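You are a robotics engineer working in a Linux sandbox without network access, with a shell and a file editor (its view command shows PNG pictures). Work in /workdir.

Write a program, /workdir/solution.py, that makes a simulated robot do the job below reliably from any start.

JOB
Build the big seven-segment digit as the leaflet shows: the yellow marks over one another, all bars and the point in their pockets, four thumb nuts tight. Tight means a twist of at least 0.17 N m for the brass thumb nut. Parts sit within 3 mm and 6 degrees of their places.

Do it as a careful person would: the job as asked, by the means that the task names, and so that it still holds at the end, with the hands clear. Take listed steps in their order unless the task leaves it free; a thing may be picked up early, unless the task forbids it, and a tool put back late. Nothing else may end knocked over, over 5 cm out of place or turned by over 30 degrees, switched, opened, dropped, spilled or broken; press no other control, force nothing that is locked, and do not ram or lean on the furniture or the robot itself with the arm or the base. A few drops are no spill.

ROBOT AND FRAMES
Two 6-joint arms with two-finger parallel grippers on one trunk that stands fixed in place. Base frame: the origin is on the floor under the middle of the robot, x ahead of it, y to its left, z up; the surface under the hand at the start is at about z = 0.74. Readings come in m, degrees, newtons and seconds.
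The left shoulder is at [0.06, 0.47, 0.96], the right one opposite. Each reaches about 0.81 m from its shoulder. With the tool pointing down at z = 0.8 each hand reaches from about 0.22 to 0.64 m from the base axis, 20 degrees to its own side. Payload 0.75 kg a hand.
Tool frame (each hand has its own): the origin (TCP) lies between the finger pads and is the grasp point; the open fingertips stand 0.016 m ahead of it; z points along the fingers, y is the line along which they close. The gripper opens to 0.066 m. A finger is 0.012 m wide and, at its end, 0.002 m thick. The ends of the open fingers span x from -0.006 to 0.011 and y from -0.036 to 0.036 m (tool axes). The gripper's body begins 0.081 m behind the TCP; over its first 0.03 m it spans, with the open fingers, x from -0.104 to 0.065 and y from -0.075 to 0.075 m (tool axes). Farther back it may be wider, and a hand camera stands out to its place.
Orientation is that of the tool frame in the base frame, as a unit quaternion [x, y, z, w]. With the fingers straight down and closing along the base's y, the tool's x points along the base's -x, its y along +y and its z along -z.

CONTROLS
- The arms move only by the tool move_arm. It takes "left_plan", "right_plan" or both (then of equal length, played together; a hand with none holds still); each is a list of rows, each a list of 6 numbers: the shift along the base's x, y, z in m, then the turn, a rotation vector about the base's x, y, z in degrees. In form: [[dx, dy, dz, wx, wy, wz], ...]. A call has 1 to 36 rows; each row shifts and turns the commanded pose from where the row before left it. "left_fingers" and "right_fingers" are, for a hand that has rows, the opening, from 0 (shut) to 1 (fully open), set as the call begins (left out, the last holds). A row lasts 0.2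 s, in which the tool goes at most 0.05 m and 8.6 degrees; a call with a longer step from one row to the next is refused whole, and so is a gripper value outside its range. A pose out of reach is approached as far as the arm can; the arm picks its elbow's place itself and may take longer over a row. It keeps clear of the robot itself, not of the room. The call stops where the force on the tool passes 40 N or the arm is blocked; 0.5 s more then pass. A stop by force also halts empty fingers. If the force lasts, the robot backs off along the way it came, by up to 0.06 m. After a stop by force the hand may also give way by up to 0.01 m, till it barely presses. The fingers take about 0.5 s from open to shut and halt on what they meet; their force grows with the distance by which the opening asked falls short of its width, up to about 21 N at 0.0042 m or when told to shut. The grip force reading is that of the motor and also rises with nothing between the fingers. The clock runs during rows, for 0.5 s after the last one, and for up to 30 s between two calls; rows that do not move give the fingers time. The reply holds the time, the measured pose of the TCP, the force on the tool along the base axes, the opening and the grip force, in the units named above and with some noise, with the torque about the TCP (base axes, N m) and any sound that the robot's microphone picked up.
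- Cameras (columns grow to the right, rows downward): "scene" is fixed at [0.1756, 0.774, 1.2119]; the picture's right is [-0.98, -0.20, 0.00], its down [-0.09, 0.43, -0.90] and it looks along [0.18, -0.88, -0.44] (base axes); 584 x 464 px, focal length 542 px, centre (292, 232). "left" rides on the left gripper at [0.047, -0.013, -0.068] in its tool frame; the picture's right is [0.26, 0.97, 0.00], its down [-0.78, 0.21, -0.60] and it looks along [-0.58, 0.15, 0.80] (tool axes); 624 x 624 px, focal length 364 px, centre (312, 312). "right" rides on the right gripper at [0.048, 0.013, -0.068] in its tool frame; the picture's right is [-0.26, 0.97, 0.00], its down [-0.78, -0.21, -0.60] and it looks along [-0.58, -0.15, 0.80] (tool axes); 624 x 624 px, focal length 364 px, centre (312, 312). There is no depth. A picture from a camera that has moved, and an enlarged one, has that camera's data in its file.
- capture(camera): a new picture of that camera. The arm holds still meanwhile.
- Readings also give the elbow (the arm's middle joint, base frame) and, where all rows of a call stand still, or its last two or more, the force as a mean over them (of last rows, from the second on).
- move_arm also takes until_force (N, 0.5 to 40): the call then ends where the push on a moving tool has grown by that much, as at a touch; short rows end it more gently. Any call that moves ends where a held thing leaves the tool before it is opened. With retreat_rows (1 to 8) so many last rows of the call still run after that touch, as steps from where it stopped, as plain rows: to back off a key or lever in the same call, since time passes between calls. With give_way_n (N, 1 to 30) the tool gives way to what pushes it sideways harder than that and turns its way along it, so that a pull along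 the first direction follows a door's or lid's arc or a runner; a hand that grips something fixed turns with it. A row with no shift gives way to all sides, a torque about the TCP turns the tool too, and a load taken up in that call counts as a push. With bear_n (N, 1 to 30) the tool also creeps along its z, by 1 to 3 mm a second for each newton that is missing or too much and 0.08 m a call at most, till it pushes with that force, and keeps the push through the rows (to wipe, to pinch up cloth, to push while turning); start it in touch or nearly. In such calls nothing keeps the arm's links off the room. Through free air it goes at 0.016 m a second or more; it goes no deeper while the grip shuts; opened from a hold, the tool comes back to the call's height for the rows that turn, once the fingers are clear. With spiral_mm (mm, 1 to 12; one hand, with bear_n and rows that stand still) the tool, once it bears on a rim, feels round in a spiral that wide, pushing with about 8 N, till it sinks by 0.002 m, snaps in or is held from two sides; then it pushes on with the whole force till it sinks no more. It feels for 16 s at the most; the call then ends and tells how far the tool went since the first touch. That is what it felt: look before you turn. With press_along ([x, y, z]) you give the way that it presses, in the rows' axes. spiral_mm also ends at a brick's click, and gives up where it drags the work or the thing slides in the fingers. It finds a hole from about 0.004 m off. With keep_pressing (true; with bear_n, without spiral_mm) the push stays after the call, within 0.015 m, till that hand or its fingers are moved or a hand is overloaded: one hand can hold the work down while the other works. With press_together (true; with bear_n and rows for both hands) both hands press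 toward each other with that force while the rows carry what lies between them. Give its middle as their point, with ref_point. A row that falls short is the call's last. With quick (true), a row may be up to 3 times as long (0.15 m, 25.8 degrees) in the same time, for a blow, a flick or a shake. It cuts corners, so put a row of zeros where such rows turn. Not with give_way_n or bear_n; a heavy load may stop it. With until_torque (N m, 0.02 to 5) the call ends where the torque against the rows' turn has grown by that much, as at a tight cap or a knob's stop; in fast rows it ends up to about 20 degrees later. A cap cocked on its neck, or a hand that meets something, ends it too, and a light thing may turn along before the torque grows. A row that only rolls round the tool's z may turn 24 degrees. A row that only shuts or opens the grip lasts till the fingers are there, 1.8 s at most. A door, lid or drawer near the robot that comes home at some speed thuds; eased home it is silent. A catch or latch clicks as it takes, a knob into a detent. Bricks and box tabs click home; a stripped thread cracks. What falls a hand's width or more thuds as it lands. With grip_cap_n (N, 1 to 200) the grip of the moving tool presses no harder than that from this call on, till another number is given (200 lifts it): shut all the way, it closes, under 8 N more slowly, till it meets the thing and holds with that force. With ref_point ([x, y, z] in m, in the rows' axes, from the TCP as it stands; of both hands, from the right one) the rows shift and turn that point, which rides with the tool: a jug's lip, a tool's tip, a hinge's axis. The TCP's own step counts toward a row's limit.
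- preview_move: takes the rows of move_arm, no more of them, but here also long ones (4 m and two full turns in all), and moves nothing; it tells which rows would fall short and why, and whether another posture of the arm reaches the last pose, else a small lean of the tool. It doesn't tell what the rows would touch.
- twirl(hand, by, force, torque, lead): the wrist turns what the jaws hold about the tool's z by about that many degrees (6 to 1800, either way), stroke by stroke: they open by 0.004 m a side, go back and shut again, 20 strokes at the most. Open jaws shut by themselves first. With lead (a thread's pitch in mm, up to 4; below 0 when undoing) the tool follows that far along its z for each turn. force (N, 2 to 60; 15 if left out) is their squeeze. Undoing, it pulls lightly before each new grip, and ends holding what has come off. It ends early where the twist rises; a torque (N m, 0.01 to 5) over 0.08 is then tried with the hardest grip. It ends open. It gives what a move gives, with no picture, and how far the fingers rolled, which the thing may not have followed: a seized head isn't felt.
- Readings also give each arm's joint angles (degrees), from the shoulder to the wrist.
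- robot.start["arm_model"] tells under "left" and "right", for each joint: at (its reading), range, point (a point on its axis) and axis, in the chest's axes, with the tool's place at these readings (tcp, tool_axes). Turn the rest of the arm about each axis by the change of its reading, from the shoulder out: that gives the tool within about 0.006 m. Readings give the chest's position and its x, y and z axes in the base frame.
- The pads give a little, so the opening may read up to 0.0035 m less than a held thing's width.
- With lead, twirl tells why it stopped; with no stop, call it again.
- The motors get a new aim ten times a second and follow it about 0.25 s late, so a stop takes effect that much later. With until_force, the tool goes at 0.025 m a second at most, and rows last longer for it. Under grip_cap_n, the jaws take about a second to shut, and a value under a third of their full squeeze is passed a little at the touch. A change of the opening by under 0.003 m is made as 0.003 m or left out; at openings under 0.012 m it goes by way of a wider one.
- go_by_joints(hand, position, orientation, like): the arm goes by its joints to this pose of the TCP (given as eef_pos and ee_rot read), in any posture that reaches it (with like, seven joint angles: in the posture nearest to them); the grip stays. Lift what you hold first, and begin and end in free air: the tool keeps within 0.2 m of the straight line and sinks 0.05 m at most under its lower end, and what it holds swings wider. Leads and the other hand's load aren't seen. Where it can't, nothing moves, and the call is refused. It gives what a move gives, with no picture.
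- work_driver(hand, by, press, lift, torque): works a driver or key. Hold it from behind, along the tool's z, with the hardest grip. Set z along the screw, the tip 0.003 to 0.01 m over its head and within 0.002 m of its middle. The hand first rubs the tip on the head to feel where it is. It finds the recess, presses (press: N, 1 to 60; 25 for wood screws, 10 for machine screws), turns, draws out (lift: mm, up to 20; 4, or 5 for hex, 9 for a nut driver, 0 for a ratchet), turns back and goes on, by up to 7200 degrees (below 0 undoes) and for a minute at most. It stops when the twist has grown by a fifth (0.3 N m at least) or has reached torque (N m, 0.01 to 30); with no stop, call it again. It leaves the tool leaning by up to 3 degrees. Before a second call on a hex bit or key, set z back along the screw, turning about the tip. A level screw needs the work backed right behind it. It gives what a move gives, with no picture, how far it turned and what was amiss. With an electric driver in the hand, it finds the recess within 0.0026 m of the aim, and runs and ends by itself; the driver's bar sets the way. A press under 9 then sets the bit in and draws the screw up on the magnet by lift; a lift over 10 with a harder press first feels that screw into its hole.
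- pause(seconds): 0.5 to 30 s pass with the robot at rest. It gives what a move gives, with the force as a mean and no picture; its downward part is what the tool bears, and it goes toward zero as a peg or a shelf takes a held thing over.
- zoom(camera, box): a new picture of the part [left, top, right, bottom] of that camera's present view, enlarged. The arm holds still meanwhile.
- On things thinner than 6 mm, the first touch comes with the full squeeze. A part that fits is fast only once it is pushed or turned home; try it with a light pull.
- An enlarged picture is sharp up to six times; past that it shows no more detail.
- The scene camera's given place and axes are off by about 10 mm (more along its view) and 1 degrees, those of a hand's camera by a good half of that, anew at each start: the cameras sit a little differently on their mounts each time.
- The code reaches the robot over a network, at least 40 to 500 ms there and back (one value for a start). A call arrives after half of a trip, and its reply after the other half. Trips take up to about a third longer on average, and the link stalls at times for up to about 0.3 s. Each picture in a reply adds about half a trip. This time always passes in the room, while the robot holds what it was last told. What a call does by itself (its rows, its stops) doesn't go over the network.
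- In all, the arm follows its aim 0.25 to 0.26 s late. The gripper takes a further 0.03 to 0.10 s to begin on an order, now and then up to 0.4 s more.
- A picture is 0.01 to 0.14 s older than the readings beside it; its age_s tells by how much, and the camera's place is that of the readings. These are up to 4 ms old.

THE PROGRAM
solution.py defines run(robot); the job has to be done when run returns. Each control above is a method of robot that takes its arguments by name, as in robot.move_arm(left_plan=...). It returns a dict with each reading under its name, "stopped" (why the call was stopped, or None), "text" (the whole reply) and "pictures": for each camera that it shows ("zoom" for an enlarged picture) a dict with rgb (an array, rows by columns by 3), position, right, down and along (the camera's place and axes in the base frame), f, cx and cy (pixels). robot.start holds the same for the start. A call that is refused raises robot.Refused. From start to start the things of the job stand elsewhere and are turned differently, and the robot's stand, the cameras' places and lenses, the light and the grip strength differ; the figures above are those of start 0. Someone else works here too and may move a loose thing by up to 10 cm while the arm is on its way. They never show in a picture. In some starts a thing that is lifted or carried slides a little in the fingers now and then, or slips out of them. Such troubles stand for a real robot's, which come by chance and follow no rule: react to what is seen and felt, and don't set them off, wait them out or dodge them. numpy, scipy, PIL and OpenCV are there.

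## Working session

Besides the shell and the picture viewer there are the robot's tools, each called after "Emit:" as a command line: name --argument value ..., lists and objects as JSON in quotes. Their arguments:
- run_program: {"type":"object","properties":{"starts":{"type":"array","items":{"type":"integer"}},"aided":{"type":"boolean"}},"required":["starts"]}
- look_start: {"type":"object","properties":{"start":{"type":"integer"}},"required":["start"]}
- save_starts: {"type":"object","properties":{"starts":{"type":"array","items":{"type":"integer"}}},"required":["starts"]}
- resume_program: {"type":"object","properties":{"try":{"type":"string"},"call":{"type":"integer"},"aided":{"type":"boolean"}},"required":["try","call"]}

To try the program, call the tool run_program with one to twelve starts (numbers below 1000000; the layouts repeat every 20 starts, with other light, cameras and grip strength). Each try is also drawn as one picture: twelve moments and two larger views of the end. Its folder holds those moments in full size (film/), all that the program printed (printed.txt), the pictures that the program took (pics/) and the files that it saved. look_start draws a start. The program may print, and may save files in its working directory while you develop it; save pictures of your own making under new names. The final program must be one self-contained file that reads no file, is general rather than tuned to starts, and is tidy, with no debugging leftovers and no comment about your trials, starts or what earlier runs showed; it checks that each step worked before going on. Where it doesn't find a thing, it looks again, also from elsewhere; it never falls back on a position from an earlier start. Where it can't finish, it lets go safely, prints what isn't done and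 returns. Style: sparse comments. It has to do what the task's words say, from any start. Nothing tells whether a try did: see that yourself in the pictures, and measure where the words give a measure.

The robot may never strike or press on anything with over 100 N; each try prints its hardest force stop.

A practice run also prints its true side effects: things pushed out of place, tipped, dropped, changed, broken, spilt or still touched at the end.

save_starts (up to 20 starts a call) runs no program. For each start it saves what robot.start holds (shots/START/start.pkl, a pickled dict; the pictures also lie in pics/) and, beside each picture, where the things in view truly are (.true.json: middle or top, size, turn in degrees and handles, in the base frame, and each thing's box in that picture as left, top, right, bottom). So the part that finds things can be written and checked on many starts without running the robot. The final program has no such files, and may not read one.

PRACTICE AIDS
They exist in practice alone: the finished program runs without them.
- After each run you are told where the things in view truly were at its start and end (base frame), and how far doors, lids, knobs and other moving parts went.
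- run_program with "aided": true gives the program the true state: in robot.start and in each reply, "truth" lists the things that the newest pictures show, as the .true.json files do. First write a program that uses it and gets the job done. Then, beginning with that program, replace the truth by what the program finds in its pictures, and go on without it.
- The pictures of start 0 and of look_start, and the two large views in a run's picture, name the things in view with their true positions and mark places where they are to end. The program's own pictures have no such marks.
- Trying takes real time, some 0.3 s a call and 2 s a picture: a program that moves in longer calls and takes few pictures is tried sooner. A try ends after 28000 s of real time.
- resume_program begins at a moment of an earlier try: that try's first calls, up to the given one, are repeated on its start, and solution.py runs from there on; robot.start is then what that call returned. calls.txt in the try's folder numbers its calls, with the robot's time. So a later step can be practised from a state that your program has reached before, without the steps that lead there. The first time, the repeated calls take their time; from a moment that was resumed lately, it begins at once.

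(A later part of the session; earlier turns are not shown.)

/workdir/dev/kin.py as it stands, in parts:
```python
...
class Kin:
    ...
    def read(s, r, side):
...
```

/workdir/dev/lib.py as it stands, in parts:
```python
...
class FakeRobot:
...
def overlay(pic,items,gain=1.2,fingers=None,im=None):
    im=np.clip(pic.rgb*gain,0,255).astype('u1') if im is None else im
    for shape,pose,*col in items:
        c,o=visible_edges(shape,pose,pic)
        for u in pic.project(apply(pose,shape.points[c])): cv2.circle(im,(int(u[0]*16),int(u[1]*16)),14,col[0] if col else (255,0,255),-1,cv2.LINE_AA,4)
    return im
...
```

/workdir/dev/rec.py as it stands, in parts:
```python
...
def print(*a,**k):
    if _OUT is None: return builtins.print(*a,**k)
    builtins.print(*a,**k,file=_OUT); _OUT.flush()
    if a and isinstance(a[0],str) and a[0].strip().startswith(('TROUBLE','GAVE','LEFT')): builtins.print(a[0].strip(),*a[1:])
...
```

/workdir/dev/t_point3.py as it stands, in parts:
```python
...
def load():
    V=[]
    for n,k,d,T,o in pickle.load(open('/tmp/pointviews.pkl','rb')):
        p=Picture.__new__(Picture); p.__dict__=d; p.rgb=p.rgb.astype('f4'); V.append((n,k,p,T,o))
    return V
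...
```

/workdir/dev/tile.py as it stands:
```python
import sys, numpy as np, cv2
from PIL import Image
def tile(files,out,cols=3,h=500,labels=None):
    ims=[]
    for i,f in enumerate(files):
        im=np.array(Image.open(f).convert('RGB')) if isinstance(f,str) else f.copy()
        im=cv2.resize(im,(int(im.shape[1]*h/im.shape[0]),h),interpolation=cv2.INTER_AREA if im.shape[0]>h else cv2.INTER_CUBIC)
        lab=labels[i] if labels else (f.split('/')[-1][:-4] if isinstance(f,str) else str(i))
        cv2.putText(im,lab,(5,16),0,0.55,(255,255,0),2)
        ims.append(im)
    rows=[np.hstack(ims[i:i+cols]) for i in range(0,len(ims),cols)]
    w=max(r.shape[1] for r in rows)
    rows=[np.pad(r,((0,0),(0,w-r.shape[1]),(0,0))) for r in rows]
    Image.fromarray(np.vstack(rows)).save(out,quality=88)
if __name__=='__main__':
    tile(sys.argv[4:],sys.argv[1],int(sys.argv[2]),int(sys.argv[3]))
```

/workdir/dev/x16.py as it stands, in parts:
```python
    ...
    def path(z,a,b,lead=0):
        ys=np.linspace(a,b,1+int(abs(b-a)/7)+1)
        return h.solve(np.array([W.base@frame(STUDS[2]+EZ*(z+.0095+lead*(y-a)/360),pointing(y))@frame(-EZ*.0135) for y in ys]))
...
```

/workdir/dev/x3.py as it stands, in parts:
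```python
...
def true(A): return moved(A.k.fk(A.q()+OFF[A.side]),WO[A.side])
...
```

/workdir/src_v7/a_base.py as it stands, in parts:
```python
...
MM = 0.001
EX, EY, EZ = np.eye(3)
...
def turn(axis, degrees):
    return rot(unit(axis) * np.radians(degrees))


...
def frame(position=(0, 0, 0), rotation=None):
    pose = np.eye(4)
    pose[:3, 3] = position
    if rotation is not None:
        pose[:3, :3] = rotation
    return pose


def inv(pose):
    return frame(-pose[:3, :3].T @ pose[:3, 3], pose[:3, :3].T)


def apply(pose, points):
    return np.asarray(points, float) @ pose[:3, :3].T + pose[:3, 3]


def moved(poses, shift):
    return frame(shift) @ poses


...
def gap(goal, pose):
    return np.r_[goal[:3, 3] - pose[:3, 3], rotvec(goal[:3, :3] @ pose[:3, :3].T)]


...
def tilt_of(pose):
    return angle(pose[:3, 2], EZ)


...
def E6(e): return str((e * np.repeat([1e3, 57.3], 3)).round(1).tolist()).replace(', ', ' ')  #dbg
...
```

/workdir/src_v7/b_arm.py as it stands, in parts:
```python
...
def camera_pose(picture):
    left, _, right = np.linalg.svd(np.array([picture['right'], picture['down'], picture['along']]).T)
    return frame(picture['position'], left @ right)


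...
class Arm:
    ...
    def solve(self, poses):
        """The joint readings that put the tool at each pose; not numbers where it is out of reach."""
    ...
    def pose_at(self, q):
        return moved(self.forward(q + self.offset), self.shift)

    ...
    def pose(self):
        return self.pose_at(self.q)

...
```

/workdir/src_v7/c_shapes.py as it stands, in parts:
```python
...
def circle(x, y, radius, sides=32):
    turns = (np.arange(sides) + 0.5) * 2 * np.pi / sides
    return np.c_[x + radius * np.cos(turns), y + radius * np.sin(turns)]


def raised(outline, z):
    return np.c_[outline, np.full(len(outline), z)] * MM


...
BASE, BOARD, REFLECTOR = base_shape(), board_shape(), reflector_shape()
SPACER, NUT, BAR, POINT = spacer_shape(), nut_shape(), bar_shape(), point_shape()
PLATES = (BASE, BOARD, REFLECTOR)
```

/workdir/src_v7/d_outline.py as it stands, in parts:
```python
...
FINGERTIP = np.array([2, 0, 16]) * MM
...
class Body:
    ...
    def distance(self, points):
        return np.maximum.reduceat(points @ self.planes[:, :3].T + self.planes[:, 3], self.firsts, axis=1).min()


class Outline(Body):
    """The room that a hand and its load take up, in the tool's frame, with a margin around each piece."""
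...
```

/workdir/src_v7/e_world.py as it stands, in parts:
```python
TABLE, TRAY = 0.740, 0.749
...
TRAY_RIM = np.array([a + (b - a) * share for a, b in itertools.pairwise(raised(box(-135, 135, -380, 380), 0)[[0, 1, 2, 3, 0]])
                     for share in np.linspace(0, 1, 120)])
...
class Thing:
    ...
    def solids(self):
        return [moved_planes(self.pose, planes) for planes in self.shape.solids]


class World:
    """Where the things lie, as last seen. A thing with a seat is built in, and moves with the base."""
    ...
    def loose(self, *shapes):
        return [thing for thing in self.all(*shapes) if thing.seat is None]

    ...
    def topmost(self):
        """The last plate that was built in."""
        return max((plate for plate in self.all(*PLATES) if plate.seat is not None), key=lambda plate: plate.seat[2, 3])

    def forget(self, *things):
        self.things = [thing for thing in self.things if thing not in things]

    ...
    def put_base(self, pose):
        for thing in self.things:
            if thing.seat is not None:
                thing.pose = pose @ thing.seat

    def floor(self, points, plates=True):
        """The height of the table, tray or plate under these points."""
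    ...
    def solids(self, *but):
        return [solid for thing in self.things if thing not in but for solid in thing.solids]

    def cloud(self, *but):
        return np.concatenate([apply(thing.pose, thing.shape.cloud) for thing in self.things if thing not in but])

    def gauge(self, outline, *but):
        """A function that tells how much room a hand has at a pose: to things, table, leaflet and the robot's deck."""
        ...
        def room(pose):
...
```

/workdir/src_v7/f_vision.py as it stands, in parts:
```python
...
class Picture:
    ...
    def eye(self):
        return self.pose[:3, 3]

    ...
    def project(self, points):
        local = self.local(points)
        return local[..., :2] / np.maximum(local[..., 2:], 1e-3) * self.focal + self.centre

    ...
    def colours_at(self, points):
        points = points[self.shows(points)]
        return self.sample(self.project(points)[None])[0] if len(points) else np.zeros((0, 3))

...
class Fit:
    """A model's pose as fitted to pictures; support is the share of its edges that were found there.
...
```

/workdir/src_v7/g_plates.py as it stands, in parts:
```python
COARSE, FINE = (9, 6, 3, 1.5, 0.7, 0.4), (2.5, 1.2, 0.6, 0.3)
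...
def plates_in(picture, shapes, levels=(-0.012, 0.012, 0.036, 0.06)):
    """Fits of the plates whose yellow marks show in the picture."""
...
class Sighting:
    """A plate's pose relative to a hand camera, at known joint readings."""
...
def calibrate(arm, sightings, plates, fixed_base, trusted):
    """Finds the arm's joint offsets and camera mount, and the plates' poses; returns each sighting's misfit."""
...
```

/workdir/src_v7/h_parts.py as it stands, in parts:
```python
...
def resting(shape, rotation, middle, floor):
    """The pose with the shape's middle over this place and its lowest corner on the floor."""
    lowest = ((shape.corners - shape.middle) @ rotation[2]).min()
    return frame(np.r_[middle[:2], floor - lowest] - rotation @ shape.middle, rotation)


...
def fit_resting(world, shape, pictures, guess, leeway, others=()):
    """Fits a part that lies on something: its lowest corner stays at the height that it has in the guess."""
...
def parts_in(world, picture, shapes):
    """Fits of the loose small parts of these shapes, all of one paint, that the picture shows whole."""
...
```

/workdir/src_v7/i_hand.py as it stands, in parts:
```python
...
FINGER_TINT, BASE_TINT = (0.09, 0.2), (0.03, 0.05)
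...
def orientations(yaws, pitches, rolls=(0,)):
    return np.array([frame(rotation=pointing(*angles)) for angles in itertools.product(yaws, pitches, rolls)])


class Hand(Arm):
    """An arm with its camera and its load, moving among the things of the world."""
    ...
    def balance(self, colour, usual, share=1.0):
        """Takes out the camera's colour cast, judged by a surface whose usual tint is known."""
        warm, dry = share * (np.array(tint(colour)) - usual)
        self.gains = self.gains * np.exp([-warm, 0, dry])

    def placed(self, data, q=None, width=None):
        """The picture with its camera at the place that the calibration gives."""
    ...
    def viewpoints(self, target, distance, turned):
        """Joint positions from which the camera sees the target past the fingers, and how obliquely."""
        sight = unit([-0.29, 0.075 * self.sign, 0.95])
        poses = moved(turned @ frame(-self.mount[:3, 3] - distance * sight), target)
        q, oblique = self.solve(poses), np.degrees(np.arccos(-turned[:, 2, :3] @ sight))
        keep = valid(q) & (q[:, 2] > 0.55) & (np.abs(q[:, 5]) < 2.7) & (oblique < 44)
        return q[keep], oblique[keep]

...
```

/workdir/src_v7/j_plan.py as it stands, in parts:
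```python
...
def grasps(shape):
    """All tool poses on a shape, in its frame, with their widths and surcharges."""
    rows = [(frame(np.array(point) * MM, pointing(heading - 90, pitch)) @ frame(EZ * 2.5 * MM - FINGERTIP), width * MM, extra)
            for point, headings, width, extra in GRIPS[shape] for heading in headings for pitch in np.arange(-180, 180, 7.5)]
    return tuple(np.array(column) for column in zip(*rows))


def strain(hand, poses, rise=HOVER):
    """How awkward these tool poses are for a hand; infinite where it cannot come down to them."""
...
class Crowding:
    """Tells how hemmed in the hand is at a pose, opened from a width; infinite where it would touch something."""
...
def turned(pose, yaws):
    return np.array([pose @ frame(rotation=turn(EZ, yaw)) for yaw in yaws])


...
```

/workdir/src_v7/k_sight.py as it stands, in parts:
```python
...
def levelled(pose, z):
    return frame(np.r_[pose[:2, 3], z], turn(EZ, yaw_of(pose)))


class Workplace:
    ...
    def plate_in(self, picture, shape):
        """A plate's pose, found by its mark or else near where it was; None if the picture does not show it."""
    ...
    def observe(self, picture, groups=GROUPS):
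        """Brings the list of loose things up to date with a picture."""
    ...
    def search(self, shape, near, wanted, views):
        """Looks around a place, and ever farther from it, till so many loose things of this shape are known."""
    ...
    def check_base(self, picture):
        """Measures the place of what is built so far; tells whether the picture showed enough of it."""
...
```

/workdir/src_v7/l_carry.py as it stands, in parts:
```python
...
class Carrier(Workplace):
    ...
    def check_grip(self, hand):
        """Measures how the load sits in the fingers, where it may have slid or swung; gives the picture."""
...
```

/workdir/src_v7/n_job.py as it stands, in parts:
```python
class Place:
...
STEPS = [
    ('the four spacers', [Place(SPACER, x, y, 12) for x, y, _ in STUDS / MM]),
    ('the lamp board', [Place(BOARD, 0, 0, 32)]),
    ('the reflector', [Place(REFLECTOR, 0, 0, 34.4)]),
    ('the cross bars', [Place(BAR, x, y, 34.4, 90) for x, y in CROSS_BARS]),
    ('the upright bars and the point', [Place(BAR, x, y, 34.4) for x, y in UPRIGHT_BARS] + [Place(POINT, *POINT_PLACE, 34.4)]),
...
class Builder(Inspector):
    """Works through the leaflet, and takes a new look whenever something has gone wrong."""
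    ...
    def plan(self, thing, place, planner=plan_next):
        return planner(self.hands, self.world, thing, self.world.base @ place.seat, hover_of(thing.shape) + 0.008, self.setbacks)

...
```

```bash
cd /workdir/dev && cat > t_800.py <<'E'
from lib import *
D='/workdir/runs/047_start800/pics/'
def dat(n):
    f=glob.glob(D+f'{n:03d}_*.json')[0]; d=json.load(open(f)); d['rgb']=np.array(Image.open(f[:-4]+'png').convert('RGB')); return d
st=pickle.load(open('/workdir/shots/800/start.pkl','rb')); W=World(); A={s:Hand(FakeRobot(st),s,W) for s in('left','right')}
def pic(a,n,w=.066):
    d=dat(n); q=a.solve(moved(camera_pose(d)@inv(a.nominal_mount),a.shift))+a.offset; a.q=q; a.width=w; return a.placed(d,q,w)
if not os.path.exists('/tmp/800.pkl'):
    plates={}
    for side,N in(('left',(9,12,14,17,20,23,26,30)),('right',(44,46,50,54,57,59,63,65))):
        a=A[side]; S=[]
        for n in N:
            p=pic(a,n)
            for sh,f in plates_in(p,PLATES).items(): S.append(Sighting(p,f)); plates.setdefault(sh,f.pose)
        calibrate(a,S,plates,side=='right',False)
        for reaches in(COARSE[1:],FINE):
            V=[pic(a,n) for n in N]
            S=[Sighting(p,f) for p in V for sh,g in plates.items() for f in [Fit(sh,[p],g,(5,5,5,1.5,1.5,1.5),reaches)] if f.support>.6 and f.matches>70]
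            m=calibrate(a,S,plates,side=='right',True)
        face=apply(plates[BASE],raised(circle(0,0,35),12)); a.balance(np.median(np.concatenate([p.colours_at(face) for p in V]),axis=0),BASE_TINT)
        print(side,len(m),np.median(m))
    pickle.dump(({s:(a.offset,a.mount,a.shift,a.gains) for s,a in A.items()},plates[BASE]),open('/tmp/800.pkl','wb'))
c,base=pickle.load(open('/tmp/800.pkl','rb'))
for s in c: A[s].offset,A[s].mount,A[s].shift,A[s].gains=c[s]
for _,ps in [(0,[Place(BASE,0,0,0)])]+STEPS[:5]:
    for pl in ps:
        t=Thing(pl.shape,base@pl.seat); t.seat=pl.seat; W.things.append(t)
job=Builder.__new__(Builder); job.world=W; job.hands=list(A.values()); job.setbacks=0
def addnut(i):
    pl=STEPS[5][1][i]; t=Thing(NUT,None); t.seat=moved(pl.seat,-EZ*6*MM); t.pose=W.base@t.seat; t.tight=True; W.things.append(t)
addnut(0)
if __name__=='__main__':
    print(E6(gap(W.base,np.eye(4))))
    for n in (775,999): p=pic(A['right'],n,.04 if n==775 else .066); job.check_base(p); print()
    ims=[];labs=[]; seat=STEPS[5][1][1].seat
    for side,N in (('right',(825,868,932)),('left',(1043,1117,1184,1242))):
        a=A[side]
        if side=='left': job.check_base(pic(A['right'],1020)); print()
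        for n in N:
            p=pic(a,n,.023); tool=p.tool
            if n==N[0]:
                g=frame(apply(tool,FINGERTIP-EZ*2.5*MM)-EZ*9.5*MM)
                f=max((Fit(NUT,[p],gg,(2,2,2,3,3,8),COARSE[1:]+FINE,W.solids()) for gg in turned(g,(0,10,20))),key=lambda f:f.support)
                a.held=Thing(NUT,f.pose); W.things.append(a.held); a.grip=inv(tool)@f.pose
            a.snap=lambda p=p:p
            print(n,end=''); job.check_grip(a); job.check_base(p); print('\n     at',E6(gap(a.held.pose,W.base@seat)),'tool tilt',round(180-tilt_of(tool)))
            im=overlay(p,[(NUT,a.held.pose),(REFLECTOR,W.topmost.pose,(0,255,255))],1.3)
            for z in (54.4,60,68):
                for u in p.project(apply(W.base,raised(circle(92,-48,3,16),z))): cv2.circle(im,(int(u[0]*16),int(u[1]*16)),8,(0,255,0),-1,cv2.LINE_AA,4)
            u=p.project(a.held.middle).astype(int); ims.append(cv2.resize(im[max(u[1]-150,0):u[1]+70,u[0]-110:u[0]+110],(440,440),interpolation=cv2.INTER_CUBIC)); labs.append(str(n))
        W.forget(a.held); a.held=None
    tile(ims,'/workdir/view/a.jpg',4,440,labs)
E
python3 t_800.py
```

```text
left 21 1.6247747221188609
right 19 1.030247187225674
[375.5 -86.6 749.0 0.0 -0.0 -1.3]
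base s0.94 n35 [1.5 1.8 0.1 -0.0 0.0 0.1] 
base s0.86 n239 [0.1 0.3 -0.4 -0.0 -0.0 -0.0] 
825  grip s0.96 n90 [0.0 0.0 -0.0 -0.0 0.0 -0.0] base s0.70 n57 [0.2 2.3 -1.3 -0.3 0.3 0.0] 
     at [1.3 -3.0 34.7 0.5 -0.3 5.2] tool tilt 0
868  grip s0.97 n91 [0.1 0.0 -0.2 -0.1 0.3 -0.3] base s0.68 n51 [-0.2 -0.2 0.2 0.1 -0.1 0.0] 
     at [0.2 1.2 31.8 -0.5 0.0 6.3] tool tilt 1
932  grip s0.95 n87 [-0.2 0.1 1.6 -0.3 1.9 -0.7] base s0.69 n52 [0.3 0.2 -0.1 0.0 -0.0 -0.0] 
     at [-0.1 1.3 29.3 -1.6 -0.4 8.5] tool tilt 0
base s0.73 n225 [-0.1 -2.3 1.4 0.3 -0.1 -0.0] 
1043  grip s0.69 n65 [0.1 0.0 -0.2 -0.0 0.0 0.1] base s0.78 n39 [3.4 0.0 0.0 0.4 -0.0 -1.0] 
     at [-5.3 1.4 28.5 -0.3 0.8 6.7] tool tilt 45
1117  grip s0.66 n62 [-0.4 0.1 0.4 0.0 0.4 0.0] base s0.62 n30 [1.1 0.7 0.0 -0.2 -0.1 -0.4] 
     at [0.5 1.9 25.5 1.1 -0.0 5.8] tool tilt 45
1184  grip s0.67 n64 [0.2 0.1 -0.4 -0.2 0.5 0.2] base s0.70 n35 [-0.6 0.1 -0.2 -0.0 0.0 -0.2] 
     at [-0.2 2.3 25.0 1.5 0.3 5.6] tool tilt 45
1242  grip s0.69 n65 [0.1 -0.2 -0.1 0.6 -0.0 -0.7] base s0.84 n48 [-2.8 -1.2 0.4 -0.3 0.3 1.2] 
     at [-0.5 0.5 0.3 -0.0 -0.1 4.3] tool tilt 46
```

View /workdir/view/a.jpg

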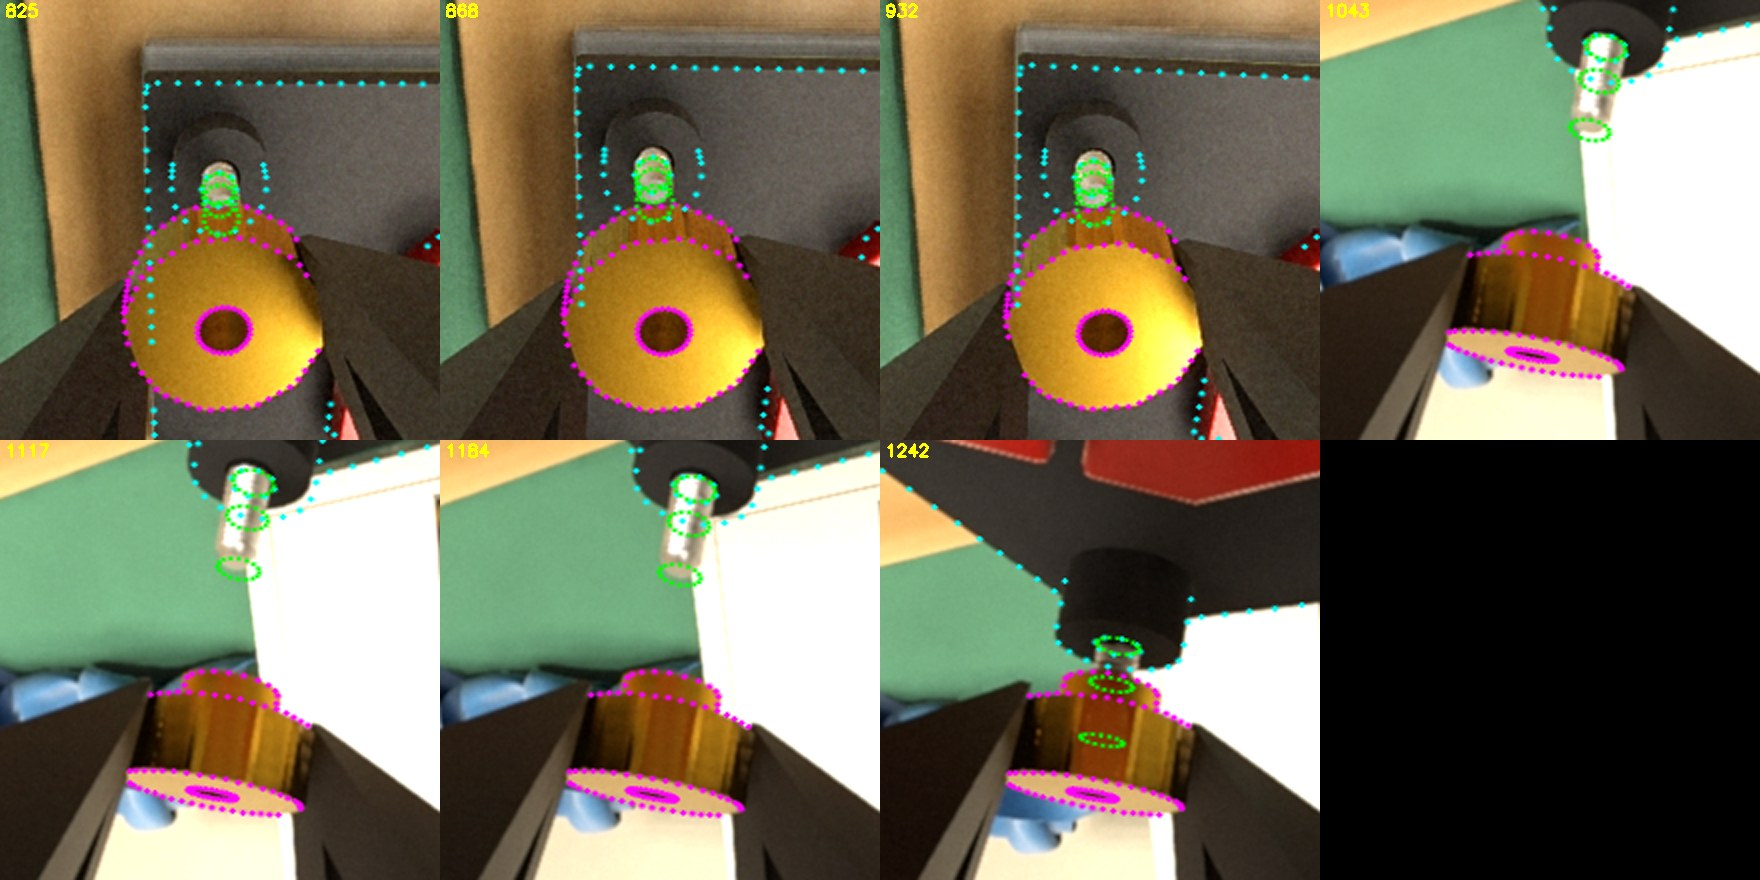

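```bash
cd /workdir/dev && cat > t_800b.py <<'E'
from t_800 import *
a=A['right']; addnut(1); addnut(2)
for n in (1482,1494): print(job.plate_in(pic(a,n),REFLECTOR) is not None,end=' '); 
W.put_base(levelled(job.plate_in(pic(a,1482),REFLECTOR)@inv(W.topmost.seat),TRAY)); job.check_base(pic(a,1482)); print()
for n in (1022,1024,1488,1535):
    p=pic(a,n); F=parts_in(W,p,(NUT,))
    print(n,[((apply(inv(W.base),apply(f.pose,NUT.middle))*1e3).round(1).tolist(),round(tilt_of(f.pose)),f.pose[:3,2].round(2).tolist(),round(f.support,2)) for f in F])
job.observe(pic(a,1488),[(NUT,)]); nut=W.loose(NUT)[0]
pickle.dump((nut.pose,W.base),open('/tmp/800n.pkl','wb'))
for h in job.hands:
    for d in (.15,.18,.21,.25):
        q,ob=h.viewpoints(nut.middle,d,orientations(range(-180,180,15),range(-40,41,10),(-15,0,15)))
        cost=np.abs(q-h.q)@(1,1,1,.6,.6,.3)+(ob/20)**2; room=W.gauge(Outline(.066)); r=np.array([room(h.pose_at(one)) for one in q[np.argsort(cost)]])
        print(h.side,d,len(q),'free',(r>.015).sum(),'first',np.argmax(r>.015) if (r>.015).any() else None)
t=time.time(); pl=job.plan(nut,STEPS[5][1][3]); print(pl and (pl.cost,pl.hand.side,pl.final),time.time()-t)
poses,widths,extras=grasps(NUT)
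for h in job.hands:
    s=strain(h,nut.pose@poses); C=Crowding(W,nut,False); u=np.flatnonzero(np.isfinite(s)); g=C.gauge(.0351)
    r=np.array([g(moved(nut.pose@poses[i],EZ*2.5*MM)) for i in u]); print(h.side,len(u),(np.sort(r)[::-1][:8]*1e3).round(1))
ims=[np.array(Image.open(glob.glob(D+f'{n}_*.png')[0]).convert('RGB')) for n in (1488,1535,1024)]
tile(ims,'/workdir/view/a.jpg',3,560,['1488','1535','1024'])
E
python3 t_800b.py
```

```text
True True base s0.90 n232 [-0.0 0.1 -0.1 -0.0 -0.0 0.0] 
1022 [([141.4, -1.4, 0.9], 31, [0.52, -0.02, 0.86], np.float64(0.75))]
1024 [([141.4, -1.2, 0.9], 31, [0.51, -0.02, 0.86], np.float64(0.79))]
1488 [([142.0, -1.6, 0.8], 29, [0.49, -0.01, 0.87], np.float64(0.8))]
1535 [([142.0, -1.6, 0.8], 29, [0.48, -0.01, 0.88], np.float64(0.83))]
left 0.15 16 free 0 first None
left 0.18 19 free 0 first None
left 0.21 27 free 20 first 0
left 0.25 30 free 27 first 0
right 0.15 173 free 0 first None
right 0.18 175 free 30 first 0
right 0.21 171 free 117 first 0
right 0.25 162 free 135 first 0
None 0.5433168411254883
left 0 []
right 22 [ -4.3 -11.8 -12.  -13.6 -13.6 -14.5 -17.4 -17.4]
```

View /workdir/view/a.jpg

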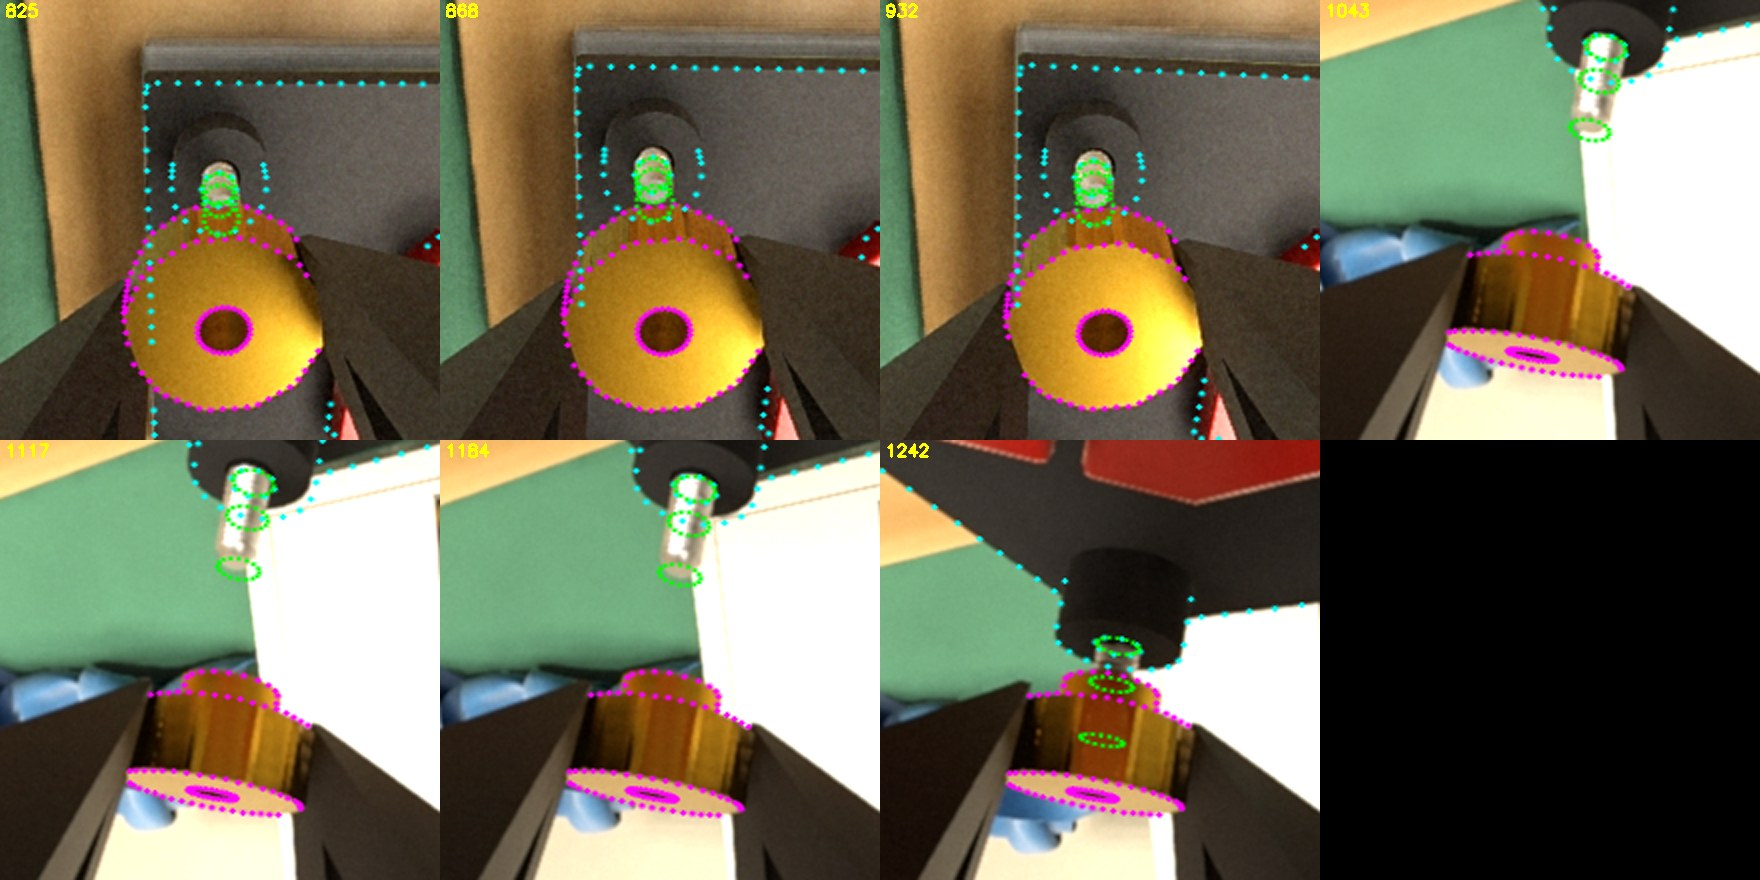

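```bash
cd /workdir && for r in 033 037 039 040 041; do echo "== $r"; for d in runs/${r}_*; do grep -ah '^TROUBLE' $d/out.txt 2>/dev/null | sed 's/ c[0-9]* *$//; s/^TROUBLE //' | sort | uniq -c | awk -v d=${d: -3} '{printf "%s: %s\n", d, $0}' | tr -s ' '; done; done | cut -c1-110 | tr '\n' ';' | cut -c1-5000; echo; python3 - <<'E'
import re,glob,numpy as np
# shift of the base fit at hover, by part, and number of failed pecks that followed
rows=[]
for f in glob.glob('/workdir/runs/03[379]_*/out.txt')+glob.glob('/workdir/runs/040_*/out.txt'):
    t=open(f).read()
    for m in re.finditer(r'\n(spacer|nut|bar|point|lamp board|reflector) (\[[^\]]*\]) c\d+ (\w+) final [^\n]*\n([^\n]*)',t):
        b=re.search(r'base s([\d.]+) n(\d+) \[([^\]]*)\]([^|\n]*)',m[4])
        if b:
            v=np.array(b[3].split(),float); ok=float(b[1])>.6 and int(b[2])>25
            rows.append((m[1],np.hypot(*v[:2]) if ok else -1,b[4].count('['),float(b[1]),int(b[2])))
for k in ('spacer','bar','point','nut'):
    R=np.array([r[1:] for r in rows if r[0]==k]); print(k,len(R))
    for lo,hi in((-2,-.5),(-.5,.7),(.7,1.3),(1.3,2),(2,3),(3,20)):
        s=R[(R[:,0]>=lo)&(R[:,0]<hi)]
        if len(s): print('   shift',lo,hi,'n',len(s),'mean pecks %.2f'%s[:,1].mean(),'>=4:',(s[:,1]>=4).sum(),'>=8:',(s[:,1]>=8).sum(),'matches med',np.median(s[:,3]))
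E
```

```text
== 033;301: 1 the left arm stopped (stopped in row 23 (left hand): the held thing left the tool; the com;303: 15 the right camera could not be calibrated;304: 1 the nut has slid too far in the fingers;304: 1 the reflector does not go down;304: 1 the right arm stopped (stopped in row 12 (right hand): the held thing left the tool; the c;304: 1 the spacer is not where it was;307: 1 the left arm stopped (stopped in row 12 (left hand): the held thing left the tool; the com;307: 1 the left arm stopped (stopped in row 13 (left hand): the held thing left the tool; the com;312: 1 cannot convert float NaN to integer c884 ~^^^^^^^^^^^^^^^^^^^^^^^^^^;317: 1 the bar is not where it was;317: 1 the bar was missed;317: 3 the base has moved;319: 1 the fingers slipped off the nut;== 037;503: 1 the nut has moved with the tray;503: 1 the nut is not where it was;503: 1 the right arm stopped (stopped in row 10 (right hand): the held thing left the tool; the c;506: 10 the fingers slipped off the nut;506: 1 the right arm stopped (stopped in row 5 (right hand): the held thing left the tool; the co;507: 4 the fingers slipped off the nut;509: 1 the spacer is not where it was;509: 1 the spacer was missed;511: 1 the bar does not go down;513: 2 the fingers slipped off the nut;514: 1 the spacer is not where it was;516: 4 the bar does not go down;516: 1 the bar has moved;516: 2 the fingers slipped off the nut;517: 1 the bar does not sit in its place;518: 1 the bar does not go down;== 039;613: 1 the left arm stopped (stopped in row 8 (left hand): the held thing left the tool; the comm;614: 2 the spacer is not where it was;615: 1 the left arm stopped (stopped in row 8 (left hand): the held thing left the tool; the comm;616: 1 the spacer is not where it was;617: 1 the bar is not where it was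;617: 1 the bar was missed;624: 1 the left arm stopped (stopped in row 5 (left hand): the held thing left the tool; the comm;626: 1 the nut has moved;== 040;603: 1 the nut is not where it was;604: 1 the nut has moved;607: 1 the left arm cannot reach that far;626: 3 the lamp board does not go down;626: 1 the left arm stopped (stopped in row 11 (left hand): the held thing left the tool; the com;626: 1 the left arm stopped (stopped in row 7 (left hand): the held thing left the tool; the comm;626: 1 the left arm stopped (stopped in row 8 (left hand): the held thing left the tool; the comm;703: 1 the bar is not where it was;703: 1 the bar was missed;710: 1 the bar has moved;715: 1 the right arm stopped (stopped in row 6 (right hand): the held thing left the tool; the co;716: 1 the spacer is not where it was;719: 1 the bar is not where it was;== 041;720: 2 FORCED fell on its seat;726: 2 FORCED left on the studs;726: 1 the lamp board does not go down;728: 2 FORCED fell on its seat;728: 1 the spacer has moved;730: 2 FORCED fell on its seat;731: 2 FORCED left on the studs;733: 2 FORCED fell on its seat;733: 1 the spacer is not where it was;735: 2 FORCED left on the studs;735: 1 the lamp board does not go down;735: 1 the left arm stopped (stopped in row 5 (left hand): the held thing left the tool; the comm;735: 1 the reflector has moved;738: 2 FORCED fell on its seat;

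spacer 188
   shift -2 -0.5 n 5 mean pecks 2.40 >=4: 2 >=8: 1 matches med 17.0
   shift -0.5 0.7 n 123 mean pecks 0.43 >=4: 4 >=8: 0 matches med 107.0
   shift 0.7 1.3 n 44 mean pecks 0.27 >=4: 1 >=8: 0 matches med 104.0
   shift 1.3 2 n 16 mean pecks 0.25 >=4: 1 >=8: 0 matches med 112.5
bar 338
   shift -0.5 0.7 n 242 mean pecks 0.28 >=4: 3 >=8: 3 matches med 147.0
   shift 0.7 1.3 n 85 mean pecks 0.16 >=4: 1 >=8: 1 matches med 169.0
   shift 1.3 2 n 11 mean pecks 1.45 >=4: 3 >=8: 1 matches med 138.0
point 47
   shift -0.5 0.7 n 35 mean pecks 0.31 >=4: 1 >=8: 1 matches med 121.0
   shift 0.7 1.3 n 10 mean pecks 0.00 >=4: 0 >=8: 0 matches med 108.5
   shift 1.3 2 n 1 mean pecks 0.00 >=4: 0 >=8: 0 matches med 83.0
   shift 2 3 n 1 mean pecks 0.00 >=4: 0 >=8: 0 matches med 101.0
nut 190
   shift -2 -0.5 n 5 mean pecks 0.80 >=4: 1 >=8: 0 matches med 27.0
   shift -0.5 0.7 n 126 mean pecks 0.84 >=4: 11 >=8: 2 matches med 78.0
   shift 0.7 1.3 n 45 mean pecks 0.60 >=4: 3 >=8: 1 matches med 82.0
   shift 1.3 2 n 10 mean pecks 1.80 >=4: 2 >=8: 2 matches med 90.0
   shift 2 3 n 3 mean pecks 5.33 >=4: 2 >=8: 1 matches med 91.0
   shift 3 20 n 1 mean pecks 0.00 >=4: 0 >=8: 0 matches med 58.0
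```

```bash
cd /workdir && sed -n 1,169p src/c_shapes.py
```

```text
GOLD, RED, GREEN, PALE, DARK, ANY = range(6)


def box(x0, x1, y0, y1):
    return np.array([(x0, y0), (x1, y0), (x1, y1), (x0, y1)], float)


def oblong(x, y, length, width):
    return box(x - length / 2, x + length / 2, y - width / 2, y + width / 2)


def circle(x, y, radius, sides=32):
    turns = (np.arange(sides) + 0.5) * 2 * np.pi / sides
    return np.c_[x + radius * np.cos(turns), y + radius * np.sin(turns)]


def raised(outline, z):
    return np.c_[outline, np.full(len(outline), z)] * MM


def hull_planes(points):
    planes = ConvexHull(points).equations
    return planes[np.unique(planes.round(6), axis=0, return_index=True)[1]]


def moved_planes(pose, planes):
    normals = planes[:, :3] @ pose[:3, :3].T
    return np.c_[normals, planes[:, 3] - normals @ pose[:3, 3]]


class Shape:
    """A thing's model, given in millimetres: edges to look for, and convex solids that take up room."""

    def __init__(self, name, paint, step):
        self.name, self.paint, self.step = name, paint, step * MM
        self.solids, self.hulls, self.rows = [], [], []

    def edge(self, start, end, faces, inward, paint, kind):
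        count = max(1, round(norm(end - start) / self.step))
        for share in (np.arange(count) + 0.5) / count:
            self.rows.append(np.r_[start + (end - start) * share, unit(end - start), *faces, inward, paint, kind])

    def sides(self, outline, z):
        ring = raised(outline, z)
        return [(a, b, unit(np.cross(b - a, EZ))) for a, b in zip(ring, np.roll(ring, -1, 0))]

    def solid(self, points):
        self.hulls.append(points)
        self.solids.append(hull_planes(points))

    def prism(self, outline, low, high, paint=None, rims=(True, True), creases=False):
        """An upright block. Its edges count on the thing's outline, and the top rim everywhere."""
        paint = self.paint if paint is None else paint
        self.solid(np.r_[raised(outline, low), raised(outline, high)])
        for z, face, wanted in zip((low, high), (-EZ, EZ), rims):
            for a, b, out in self.sides(outline, z) if wanted else ():
                self.edge(a, b, (face, out), -face - out, paint, creases)
        sides = self.sides(outline, low)
        for (a, _, out), (_, _, before) in zip(sides, sides[-1:] + sides):
            self.edge(a, a + EZ * (high - low) * MM, (before, out), -before - out, paint, 0)

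    def patch(self, outline, z, paint, face=EZ):
        """A painted area on a face, or with paint ANY the rim of a hole."""
        for a, b, out in self.sides(outline, z):
            self.edge(a, b, (face, face), -out, paint, 2)

    def finish(self, face=()):
        table = np.array(self.rows)
        self.points, self.tangents, self.face_a, self.face_b, self.inward = np.split(table[:, :15], 5, axis=1)
        self.paints, self.kinds = table[:, 15:].T.astype(int)
        self.corners = np.concatenate(self.hulls)
        self.mark = self.points[self.paints == GOLD].mean(0) if GOLD in self.paints else None
        self.middle = (self.corners.min(0) + self.corners.max(0)) / 2
        self.height = self.corners[:, 2].max()
        self.radius = np.linalg.norm(self.corners - self.middle, axis=1).max()
        cloud = np.concatenate([self.points, *face])
        self.cloud = cloud[np.unique((cloud / self.step / 1.3).round(), axis=0, return_index=True)[1]]
        self.top = self.hulls[0][:, 2].max()
        return self


STUDS = np.array([(x, y, 0) for x in (92, -92) for y in (48, -48)]) * MM
CROSS_BARS = [(56, 0), (0, 0), (-56, 0)]
UPRIGHT_BARS = [(28, 28), (28, -28), (-28, 28), (-28, -28)]
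POINT_PLACE = (-56, -48)
CHIP_X = -34


def plate_face(z, windows=False):
    grid = np.array(list(itertools.product(range(-100, 101, 8), range(-56, 57, 8))))
    return [raised(grid[~(windows & (np.abs(np.abs(grid) - (28, 0)) < 18).all(1))], z)]


def segments(length, width):
    return ([oblong(x, y, width, length) for x, y in CROSS_BARS]
            + [oblong(x, y, length, width) for x, y in UPRIGHT_BARS])


def base_shape():
    shape = Shape('base', PALE, 4)
    shape.prism(oblong(0, 0, 215.2, 123), 2, 11.4, creases=True)
    shape.patch(box(-107, -87.9, -35.1, 35.1), 12.5, GOLD)
    for x, y, _ in STUDS / MM:
        shape.prism(circle(x, y, 2.9, 16), 12, 68, ANY, rims=(False, False))
    return shape.finish(plate_face(12))


def board_shape():
    shape = Shape('lamp board', GREEN, 4)
    shape.prism(oblong(0, 0, 211.8, 123.8), 1, 2.4)
    shape.prism(oblong(CHIP_X, 0, 14, 26), 2.4, 15, DARK)
    shape.patch(box(-103.2, -90.8, -30.2, 30.2), 2.8, GOLD)
    for outline in segments(38.5, 7.1):
        shape.patch(outline, 2.8, ANY)
    for x, y, _ in STUDS / MM:
        shape.patch(circle(x, y, 3.6, 8), 2.4, ANY)
    return shape.finish(plate_face(2.4))


def reflector_shape():
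    shape = Shape('reflector', DARK, 4)
    shape.prism(oblong(0, 0, 211.8, 123.9), 0.5, 10)
    shape.patch(box(-103.2, -90.8, -30.2, 30.2), 10.4, GOLD)
    for outline in segments(38.7, 12.7) + [oblong(x, 0, 34, 34) for x in (-28, 28)]:
        shape.patch(outline, 10, ANY)
    shape.patch(circle(*POINT_PLACE, 5.4, 12), 10, ANY)
    for x, y, _ in STUDS / MM:
        shape.prism(circle(x, y, 9, 16), 10, 20.1, rims=(False, True))
        shape.patch(circle(x, y, 3.5, 8), 20.1, ANY)
    return shape.finish(plate_face(10, windows=True))


def spacer_shape():
    shape = Shape('spacer', PALE, 1.5)
    shape.prism(circle(0, 0, 7.5), 0, 20, creases=True)
    shape.patch(circle(0, 0, 3.35, 20), 20, ANY)
    shape.patch(circle(0, 0, 3.35, 20), 0, ANY, -EZ)
    return shape.finish()


def nut_shape():
    shape = Shape('nut', GOLD, 1.5)
    shape.prism(circle(0, 0, 12.5, 12), 5, 15, creases=True)
    shape.prism(circle(0, 0, 6.5, 20), 0, 5, rims=(True, False))
    shape.patch(circle(0, 0, 3.3, 28), 15, ANY)
    shape.patch(circle(0, 0, 3.3, 28), 0, ANY, -EZ)
    return shape.finish()


def bar_shape():
    shape = Shape('bar', RED, 2)
    head = np.array([(-26, 0), (-19, -7), (19, -7), (26, 0), (19, 7), (-19, 7)]) * (0.993, 0.98)
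    shape.prism(head, 10, 21.8, creases=True)
    shape.prism(oblong(0, 0, 38, 12), 1, 10, rims=(True, False), creases=True)
    return shape.finish()


def point_shape():
    shape = Shape('point', RED, 1.5)
    shape.prism(circle(0, 0, 7), 10, 21.8, creases=True)
    shape.prism(circle(0, 0, 5), 1, 10, rims=(True, False), creases=True)
    return shape.finish()


BASE, BOARD, REFLECTOR = base_shape(), board_shape(), reflector_shape()
SPACER, NUT, BAR, POINT = spacer_shape(), nut_shape(), bar_shape(), point_shape()
PLATES = (BASE, BOARD, REFLECTOR)
```

```bash
cd /workdir && python3 - <<'E'
import re,glob
for f in sorted(glob.glob('/workdir/runs/0[34]*/out.txt')):
    t=open(f).read()
    for m in re.finditer(r'TROUBLE[^\n]*held thing left',t):
        before=re.findall(r'\n(spacer|nut|bar|point|lamp board|reflector) \[',t[:m.start()])[-1]
        after=re.findall(r'\n(spacer|nut|bar|point|lamp board|reflector) \[[^\]]*\] c\d+ (\w)\w+ (\w+) ([\d.]+) tilt (\d+)',t[m.end():])
        o=[]
        for a in after:
            o.append(f'{a[0][:3]} {a[1]} {a[2]} {a[3]} t{a[4]}')
            if a[2]=='final': break
        print(f.split('/')[3],before,'->',' | '.join(o))
print()
for f in sorted(glob.glob('/workdir/runs/0[34]*/out.txt')):
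    a=[x for x in re.findall(r'\n(nut|bar|point) \[[^\]]*\] c\d+ (\w)\w+ (\w+) ([\d.]+) tilt (\d+)',open(f).read()) if int(x[4])>70]
    if a: print(f.split('/')[3],[' '.join(x) for x in a][:8])
E
```

```text
032_start200 reflector -> ref r final 1.1 t0
032_start203 nut -> nut l relay 4.7 t0 | nut r final 2.4 t0
032_start203 nut -> nut l final 2.3 t42
032_start203 nut -> nut l relay 5.7 t13 | nut l final 3.2 t10
032_start203 nut -> nut l final 7.6 t8
033_start301 nut -> nut l final 0.3 t0
033_start304 nut -> nut l final 0.1 t0
033_start307 nut -> nut l relay 3.3 t0 | nut r final 0.4 t0
033_start307 nut -> nut l relay 3.3 t0 | nut r final 0.4 t0
037_start503 nut -> nut l relay 4.6 t0 | nut r final 2.6 t0
037_start506 nut -> nut r final 2.9 t0
039_start613 nut -> nut l final 0.4 t0
039_start615 nut -> nut l relay 3.8 t0 | nut r final 1.3 t0
039_start624 nut -> nut l final 2.4 t56
040_start626 lamp board -> lam l final 2.5 t0
040_start626 lamp board -> lam r final 1.3 t0
040_start626 lamp board -> lam l final 4.1 t0
040_start715 nut -> nut r final 1.4 t0
041_start735 lamp board -> lam l relay 5.7 t0 | lam r final 2.2 t0

033_start308 ['nut l relay 6.9 90', 'nut l final 4.0 90']
037_start516 ['nut l relay 6.5 90', 'nut l final 4.2 91']
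039_start613 ['nut l relay 6.6 88', 'nut l final 3.8 88']
039_start615 ['nut l relay 11.0 180', 'nut l final 4.2 90']
039_start616 ['nut l relay 6.5 90', 'nut l final 4.1 89']
040_start716 ['nut l relay 6.5 90', 'nut l final 4.1 90']
046_start755 ['point r relay 16.3 92', 'point r final 6.5 94']
```

```bash
cd /workdir/dev && nproc && cat > t_800c.py <<'E'
from t_800 import *
addnut(1); addnut(2)
pose,base=pickle.load(open('/tmp/800n.pkl','rb')); W.put_base(base)
a=A['right']; p=pic(a,1488); p2=pic(a,1535); mid=apply(pose,NUT.middle)
best=[]
for yaw in range(0,360,24):
    for tilt in (124,138,153):
        g=resting(NUT,turn(EZ,yaw)@turn(EY,tilt),mid,TABLE); f=fit_resting(W,NUT,[p],g,2.5); best.append((f.support,f))
f=max(best,key=lambda e:e[0])[1]; f=Fit(NUT,[p,p2,pic(a,1022)],f.pose,(2,2,2,3,3,5),FINE)
print(f.support,tilt_of(f.pose),f.pose[:3,2],apply(inv(W.base),apply(f.pose,NUT.middle))*1e3)
nut=Thing(NUT,f.pose); W.things.append(nut); pickle.dump((nut.pose,W.base),open('/tmp/800m.pkl','wb'))
pl=job.plan(nut,STEPS[5][1][3]); print(pl and (pl.cost,pl.hand.side,pl.final))
poses,widths,extras=grasps(NUT); O=Outline(.0351)
for h in job.hands:
    s=strain(h,nut.pose@poses); u=np.flatnonzero(np.isfinite(s)); rows=[]
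    for i in u:
        P=moved(nut.pose@poses[i],EZ*2.5*MM); c=apply(P,O.corners); x,y,z=apply(inv(W.base),c).T
        leaf=(np.max([0.137+0.37*z-0.93*x,np.abs(y-0.09)-0.26,z-0.28],axis=0)-O.margins).min()
        fl=(c[:,2]-W.floor(c,False)-O.margins).min()
        th=O.distance(apply(inv(P),W.cloud(nut))); rim=O.distance(apply(inv(P),apply(W.base,TRAY_RIM))); own=O.distance(apply(inv(P),apply(nut.pose,NUT.cloud)))
        rows.append((s[i],180-tilt_of(P),*(P[:3,1].round(2)),*(np.array([leaf,fl,th,rim,own])*1e3)))
    print(h.side,'strain tilt yaxis leaf floor things rim own')
    for r in sorted(rows,key=lambda r:-min(r[5:]))[:16]: print('  ',np.array(r).round(1))
E
python3 t_800c.py; sed -n 1,22p ../src/d_outline.py; python3 - <<'E'
import json,glob
for n in (0,1,2,3,4,5,6,7,8,9,10,11,12,13,14,15,16,17,18,19):
    T=[]
    for f in glob.glob(f'/workdir/shots/{n}/pics/*.true.json'):
        d=json.load(open(f)); T+= d if isinstance(d,list) else d.get('things',[])
    print(n,[(t['name'],t.get('centre') or t.get('middle'),t.get('yaw'),t.get('size')) for t in T if 'leaflet' in t['name']][:1],end='; ')
E
```

```text
2
0.880614167586194 149.97200880960142 [-0.5   0.01 -0.87] [144.07  -1.58   6.24]
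None
left strain tilt yaxis leaf floor things rim own
right strain tilt yaxis leaf floor things rim own
   [ 0.2 15.4  0.1 -1.  -0.  -3.1 11.  -2.7  3.6  4.9]
   [ 0.5 22.8  0.1 -1.  -0.  -1.6 10.5 -9.3  3.8  4.9]
   [  0.5  22.8  -0.1   1.    0.   -1.6  10.5 -10.4   3.6   4.9]
   [  0.9  30.3   0.1  -1.   -0.   -1.3  10.  -13.8   3.9   4.9]
   [  0.9  30.3  -0.1   1.    0.   -1.3  10.  -13.8   3.9   4.9]
   [  1.5   8.2   0.1  -1.   -0.  -16.6  11.7   2.6   4.6   4.9]
   [  1.   32.   -0.5   0.8   0.3 -16.7   5.6 -15.1   6.8   4.3]
   [  2.7  52.7  -0.1   1.    0.    0.2   1.  -18.3   3.8   5.1]
   [  2.   45.2  -0.1   1.    0.   -0.4   9.2 -18.5   4.    5. ]
   [  1.4  37.7  -0.1   1.    0.   -0.9   9.6 -18.5   4.1   5. ]
   [  0.3  15.4  -0.1   1.    0.  -20.1  11.   -2.4   3.6   4.9]
   [  1.4  37.7   0.1  -1.   -0.   -0.9   9.6 -23.    3.9   5. ]
   [  2.   45.2   0.1  -1.   -0.   -0.4   4.2 -26.8   3.7   5. ]
   [  2.7  52.7   0.1  -1.   -0.    0.2 -15.9 -26.9   2.7   5.1]
   [  0.7  26.1  -0.5   0.8   0.3 -32.7   6.1  -9.2   7.4   4.3]
   [  0.6  21.1  -0.5   0.8   0.3 -48.4   6.7  -1.9   7.9   4.4]


def block(x0, x1, y0, y1, z0, z1):
    return np.r_[raised(box(x0, x1, y0, y1), z0), raised(box(x0, x1, y0, y1), z1)]


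BLADE = [(-3.5, 0, 16), (7.5, 0, 16), (-3.5, 2, 16), (7.5, 2, 16), (19, 5, -36), (19, 24, -36),
         (-27, 6, -48), (-27, 27, -48), (-27, 7, -60), (-27, 28, -60), (19, 7, -60), (19, 28, -60)]
KNUCKLE = [(x, y, z) for x, z in ((17, -33), (28, -43), (28, -54), (20, -81), (-20, -81), (-20, -33)) for y in (6, 28)]
HOUSING = [block(-22, 22, -75, 75, -107, -81), block(22, 65, -30, 30, -97, -70),
           block(-104, 30, -25, 25, -142, -98), block(-40, 40, -45, 45, -240, -107)]
FINGERTIP = np.array([2, 0, 16]) * MM


def finger_hulls(opening):
    return [(np.array(part) * MM + EY * opening / 2) * (1, side, 1) for part in (BLADE, KNUCKLE) for side in (1, -1)]


@functools.lru_cache(None)
def finger_solids(opening):
    return [hull_planes(hull) for hull in finger_hulls(opening)]

0 []; 1 []; 2 []; 3 []; 4 []; 5 []; 6 []; 7 []; 8 []; 9 []; 10 []; 11 []; 12 []; 13 []; 14 []; 15 []; 16 []; 17 []; 18 []; 19 []; 
```

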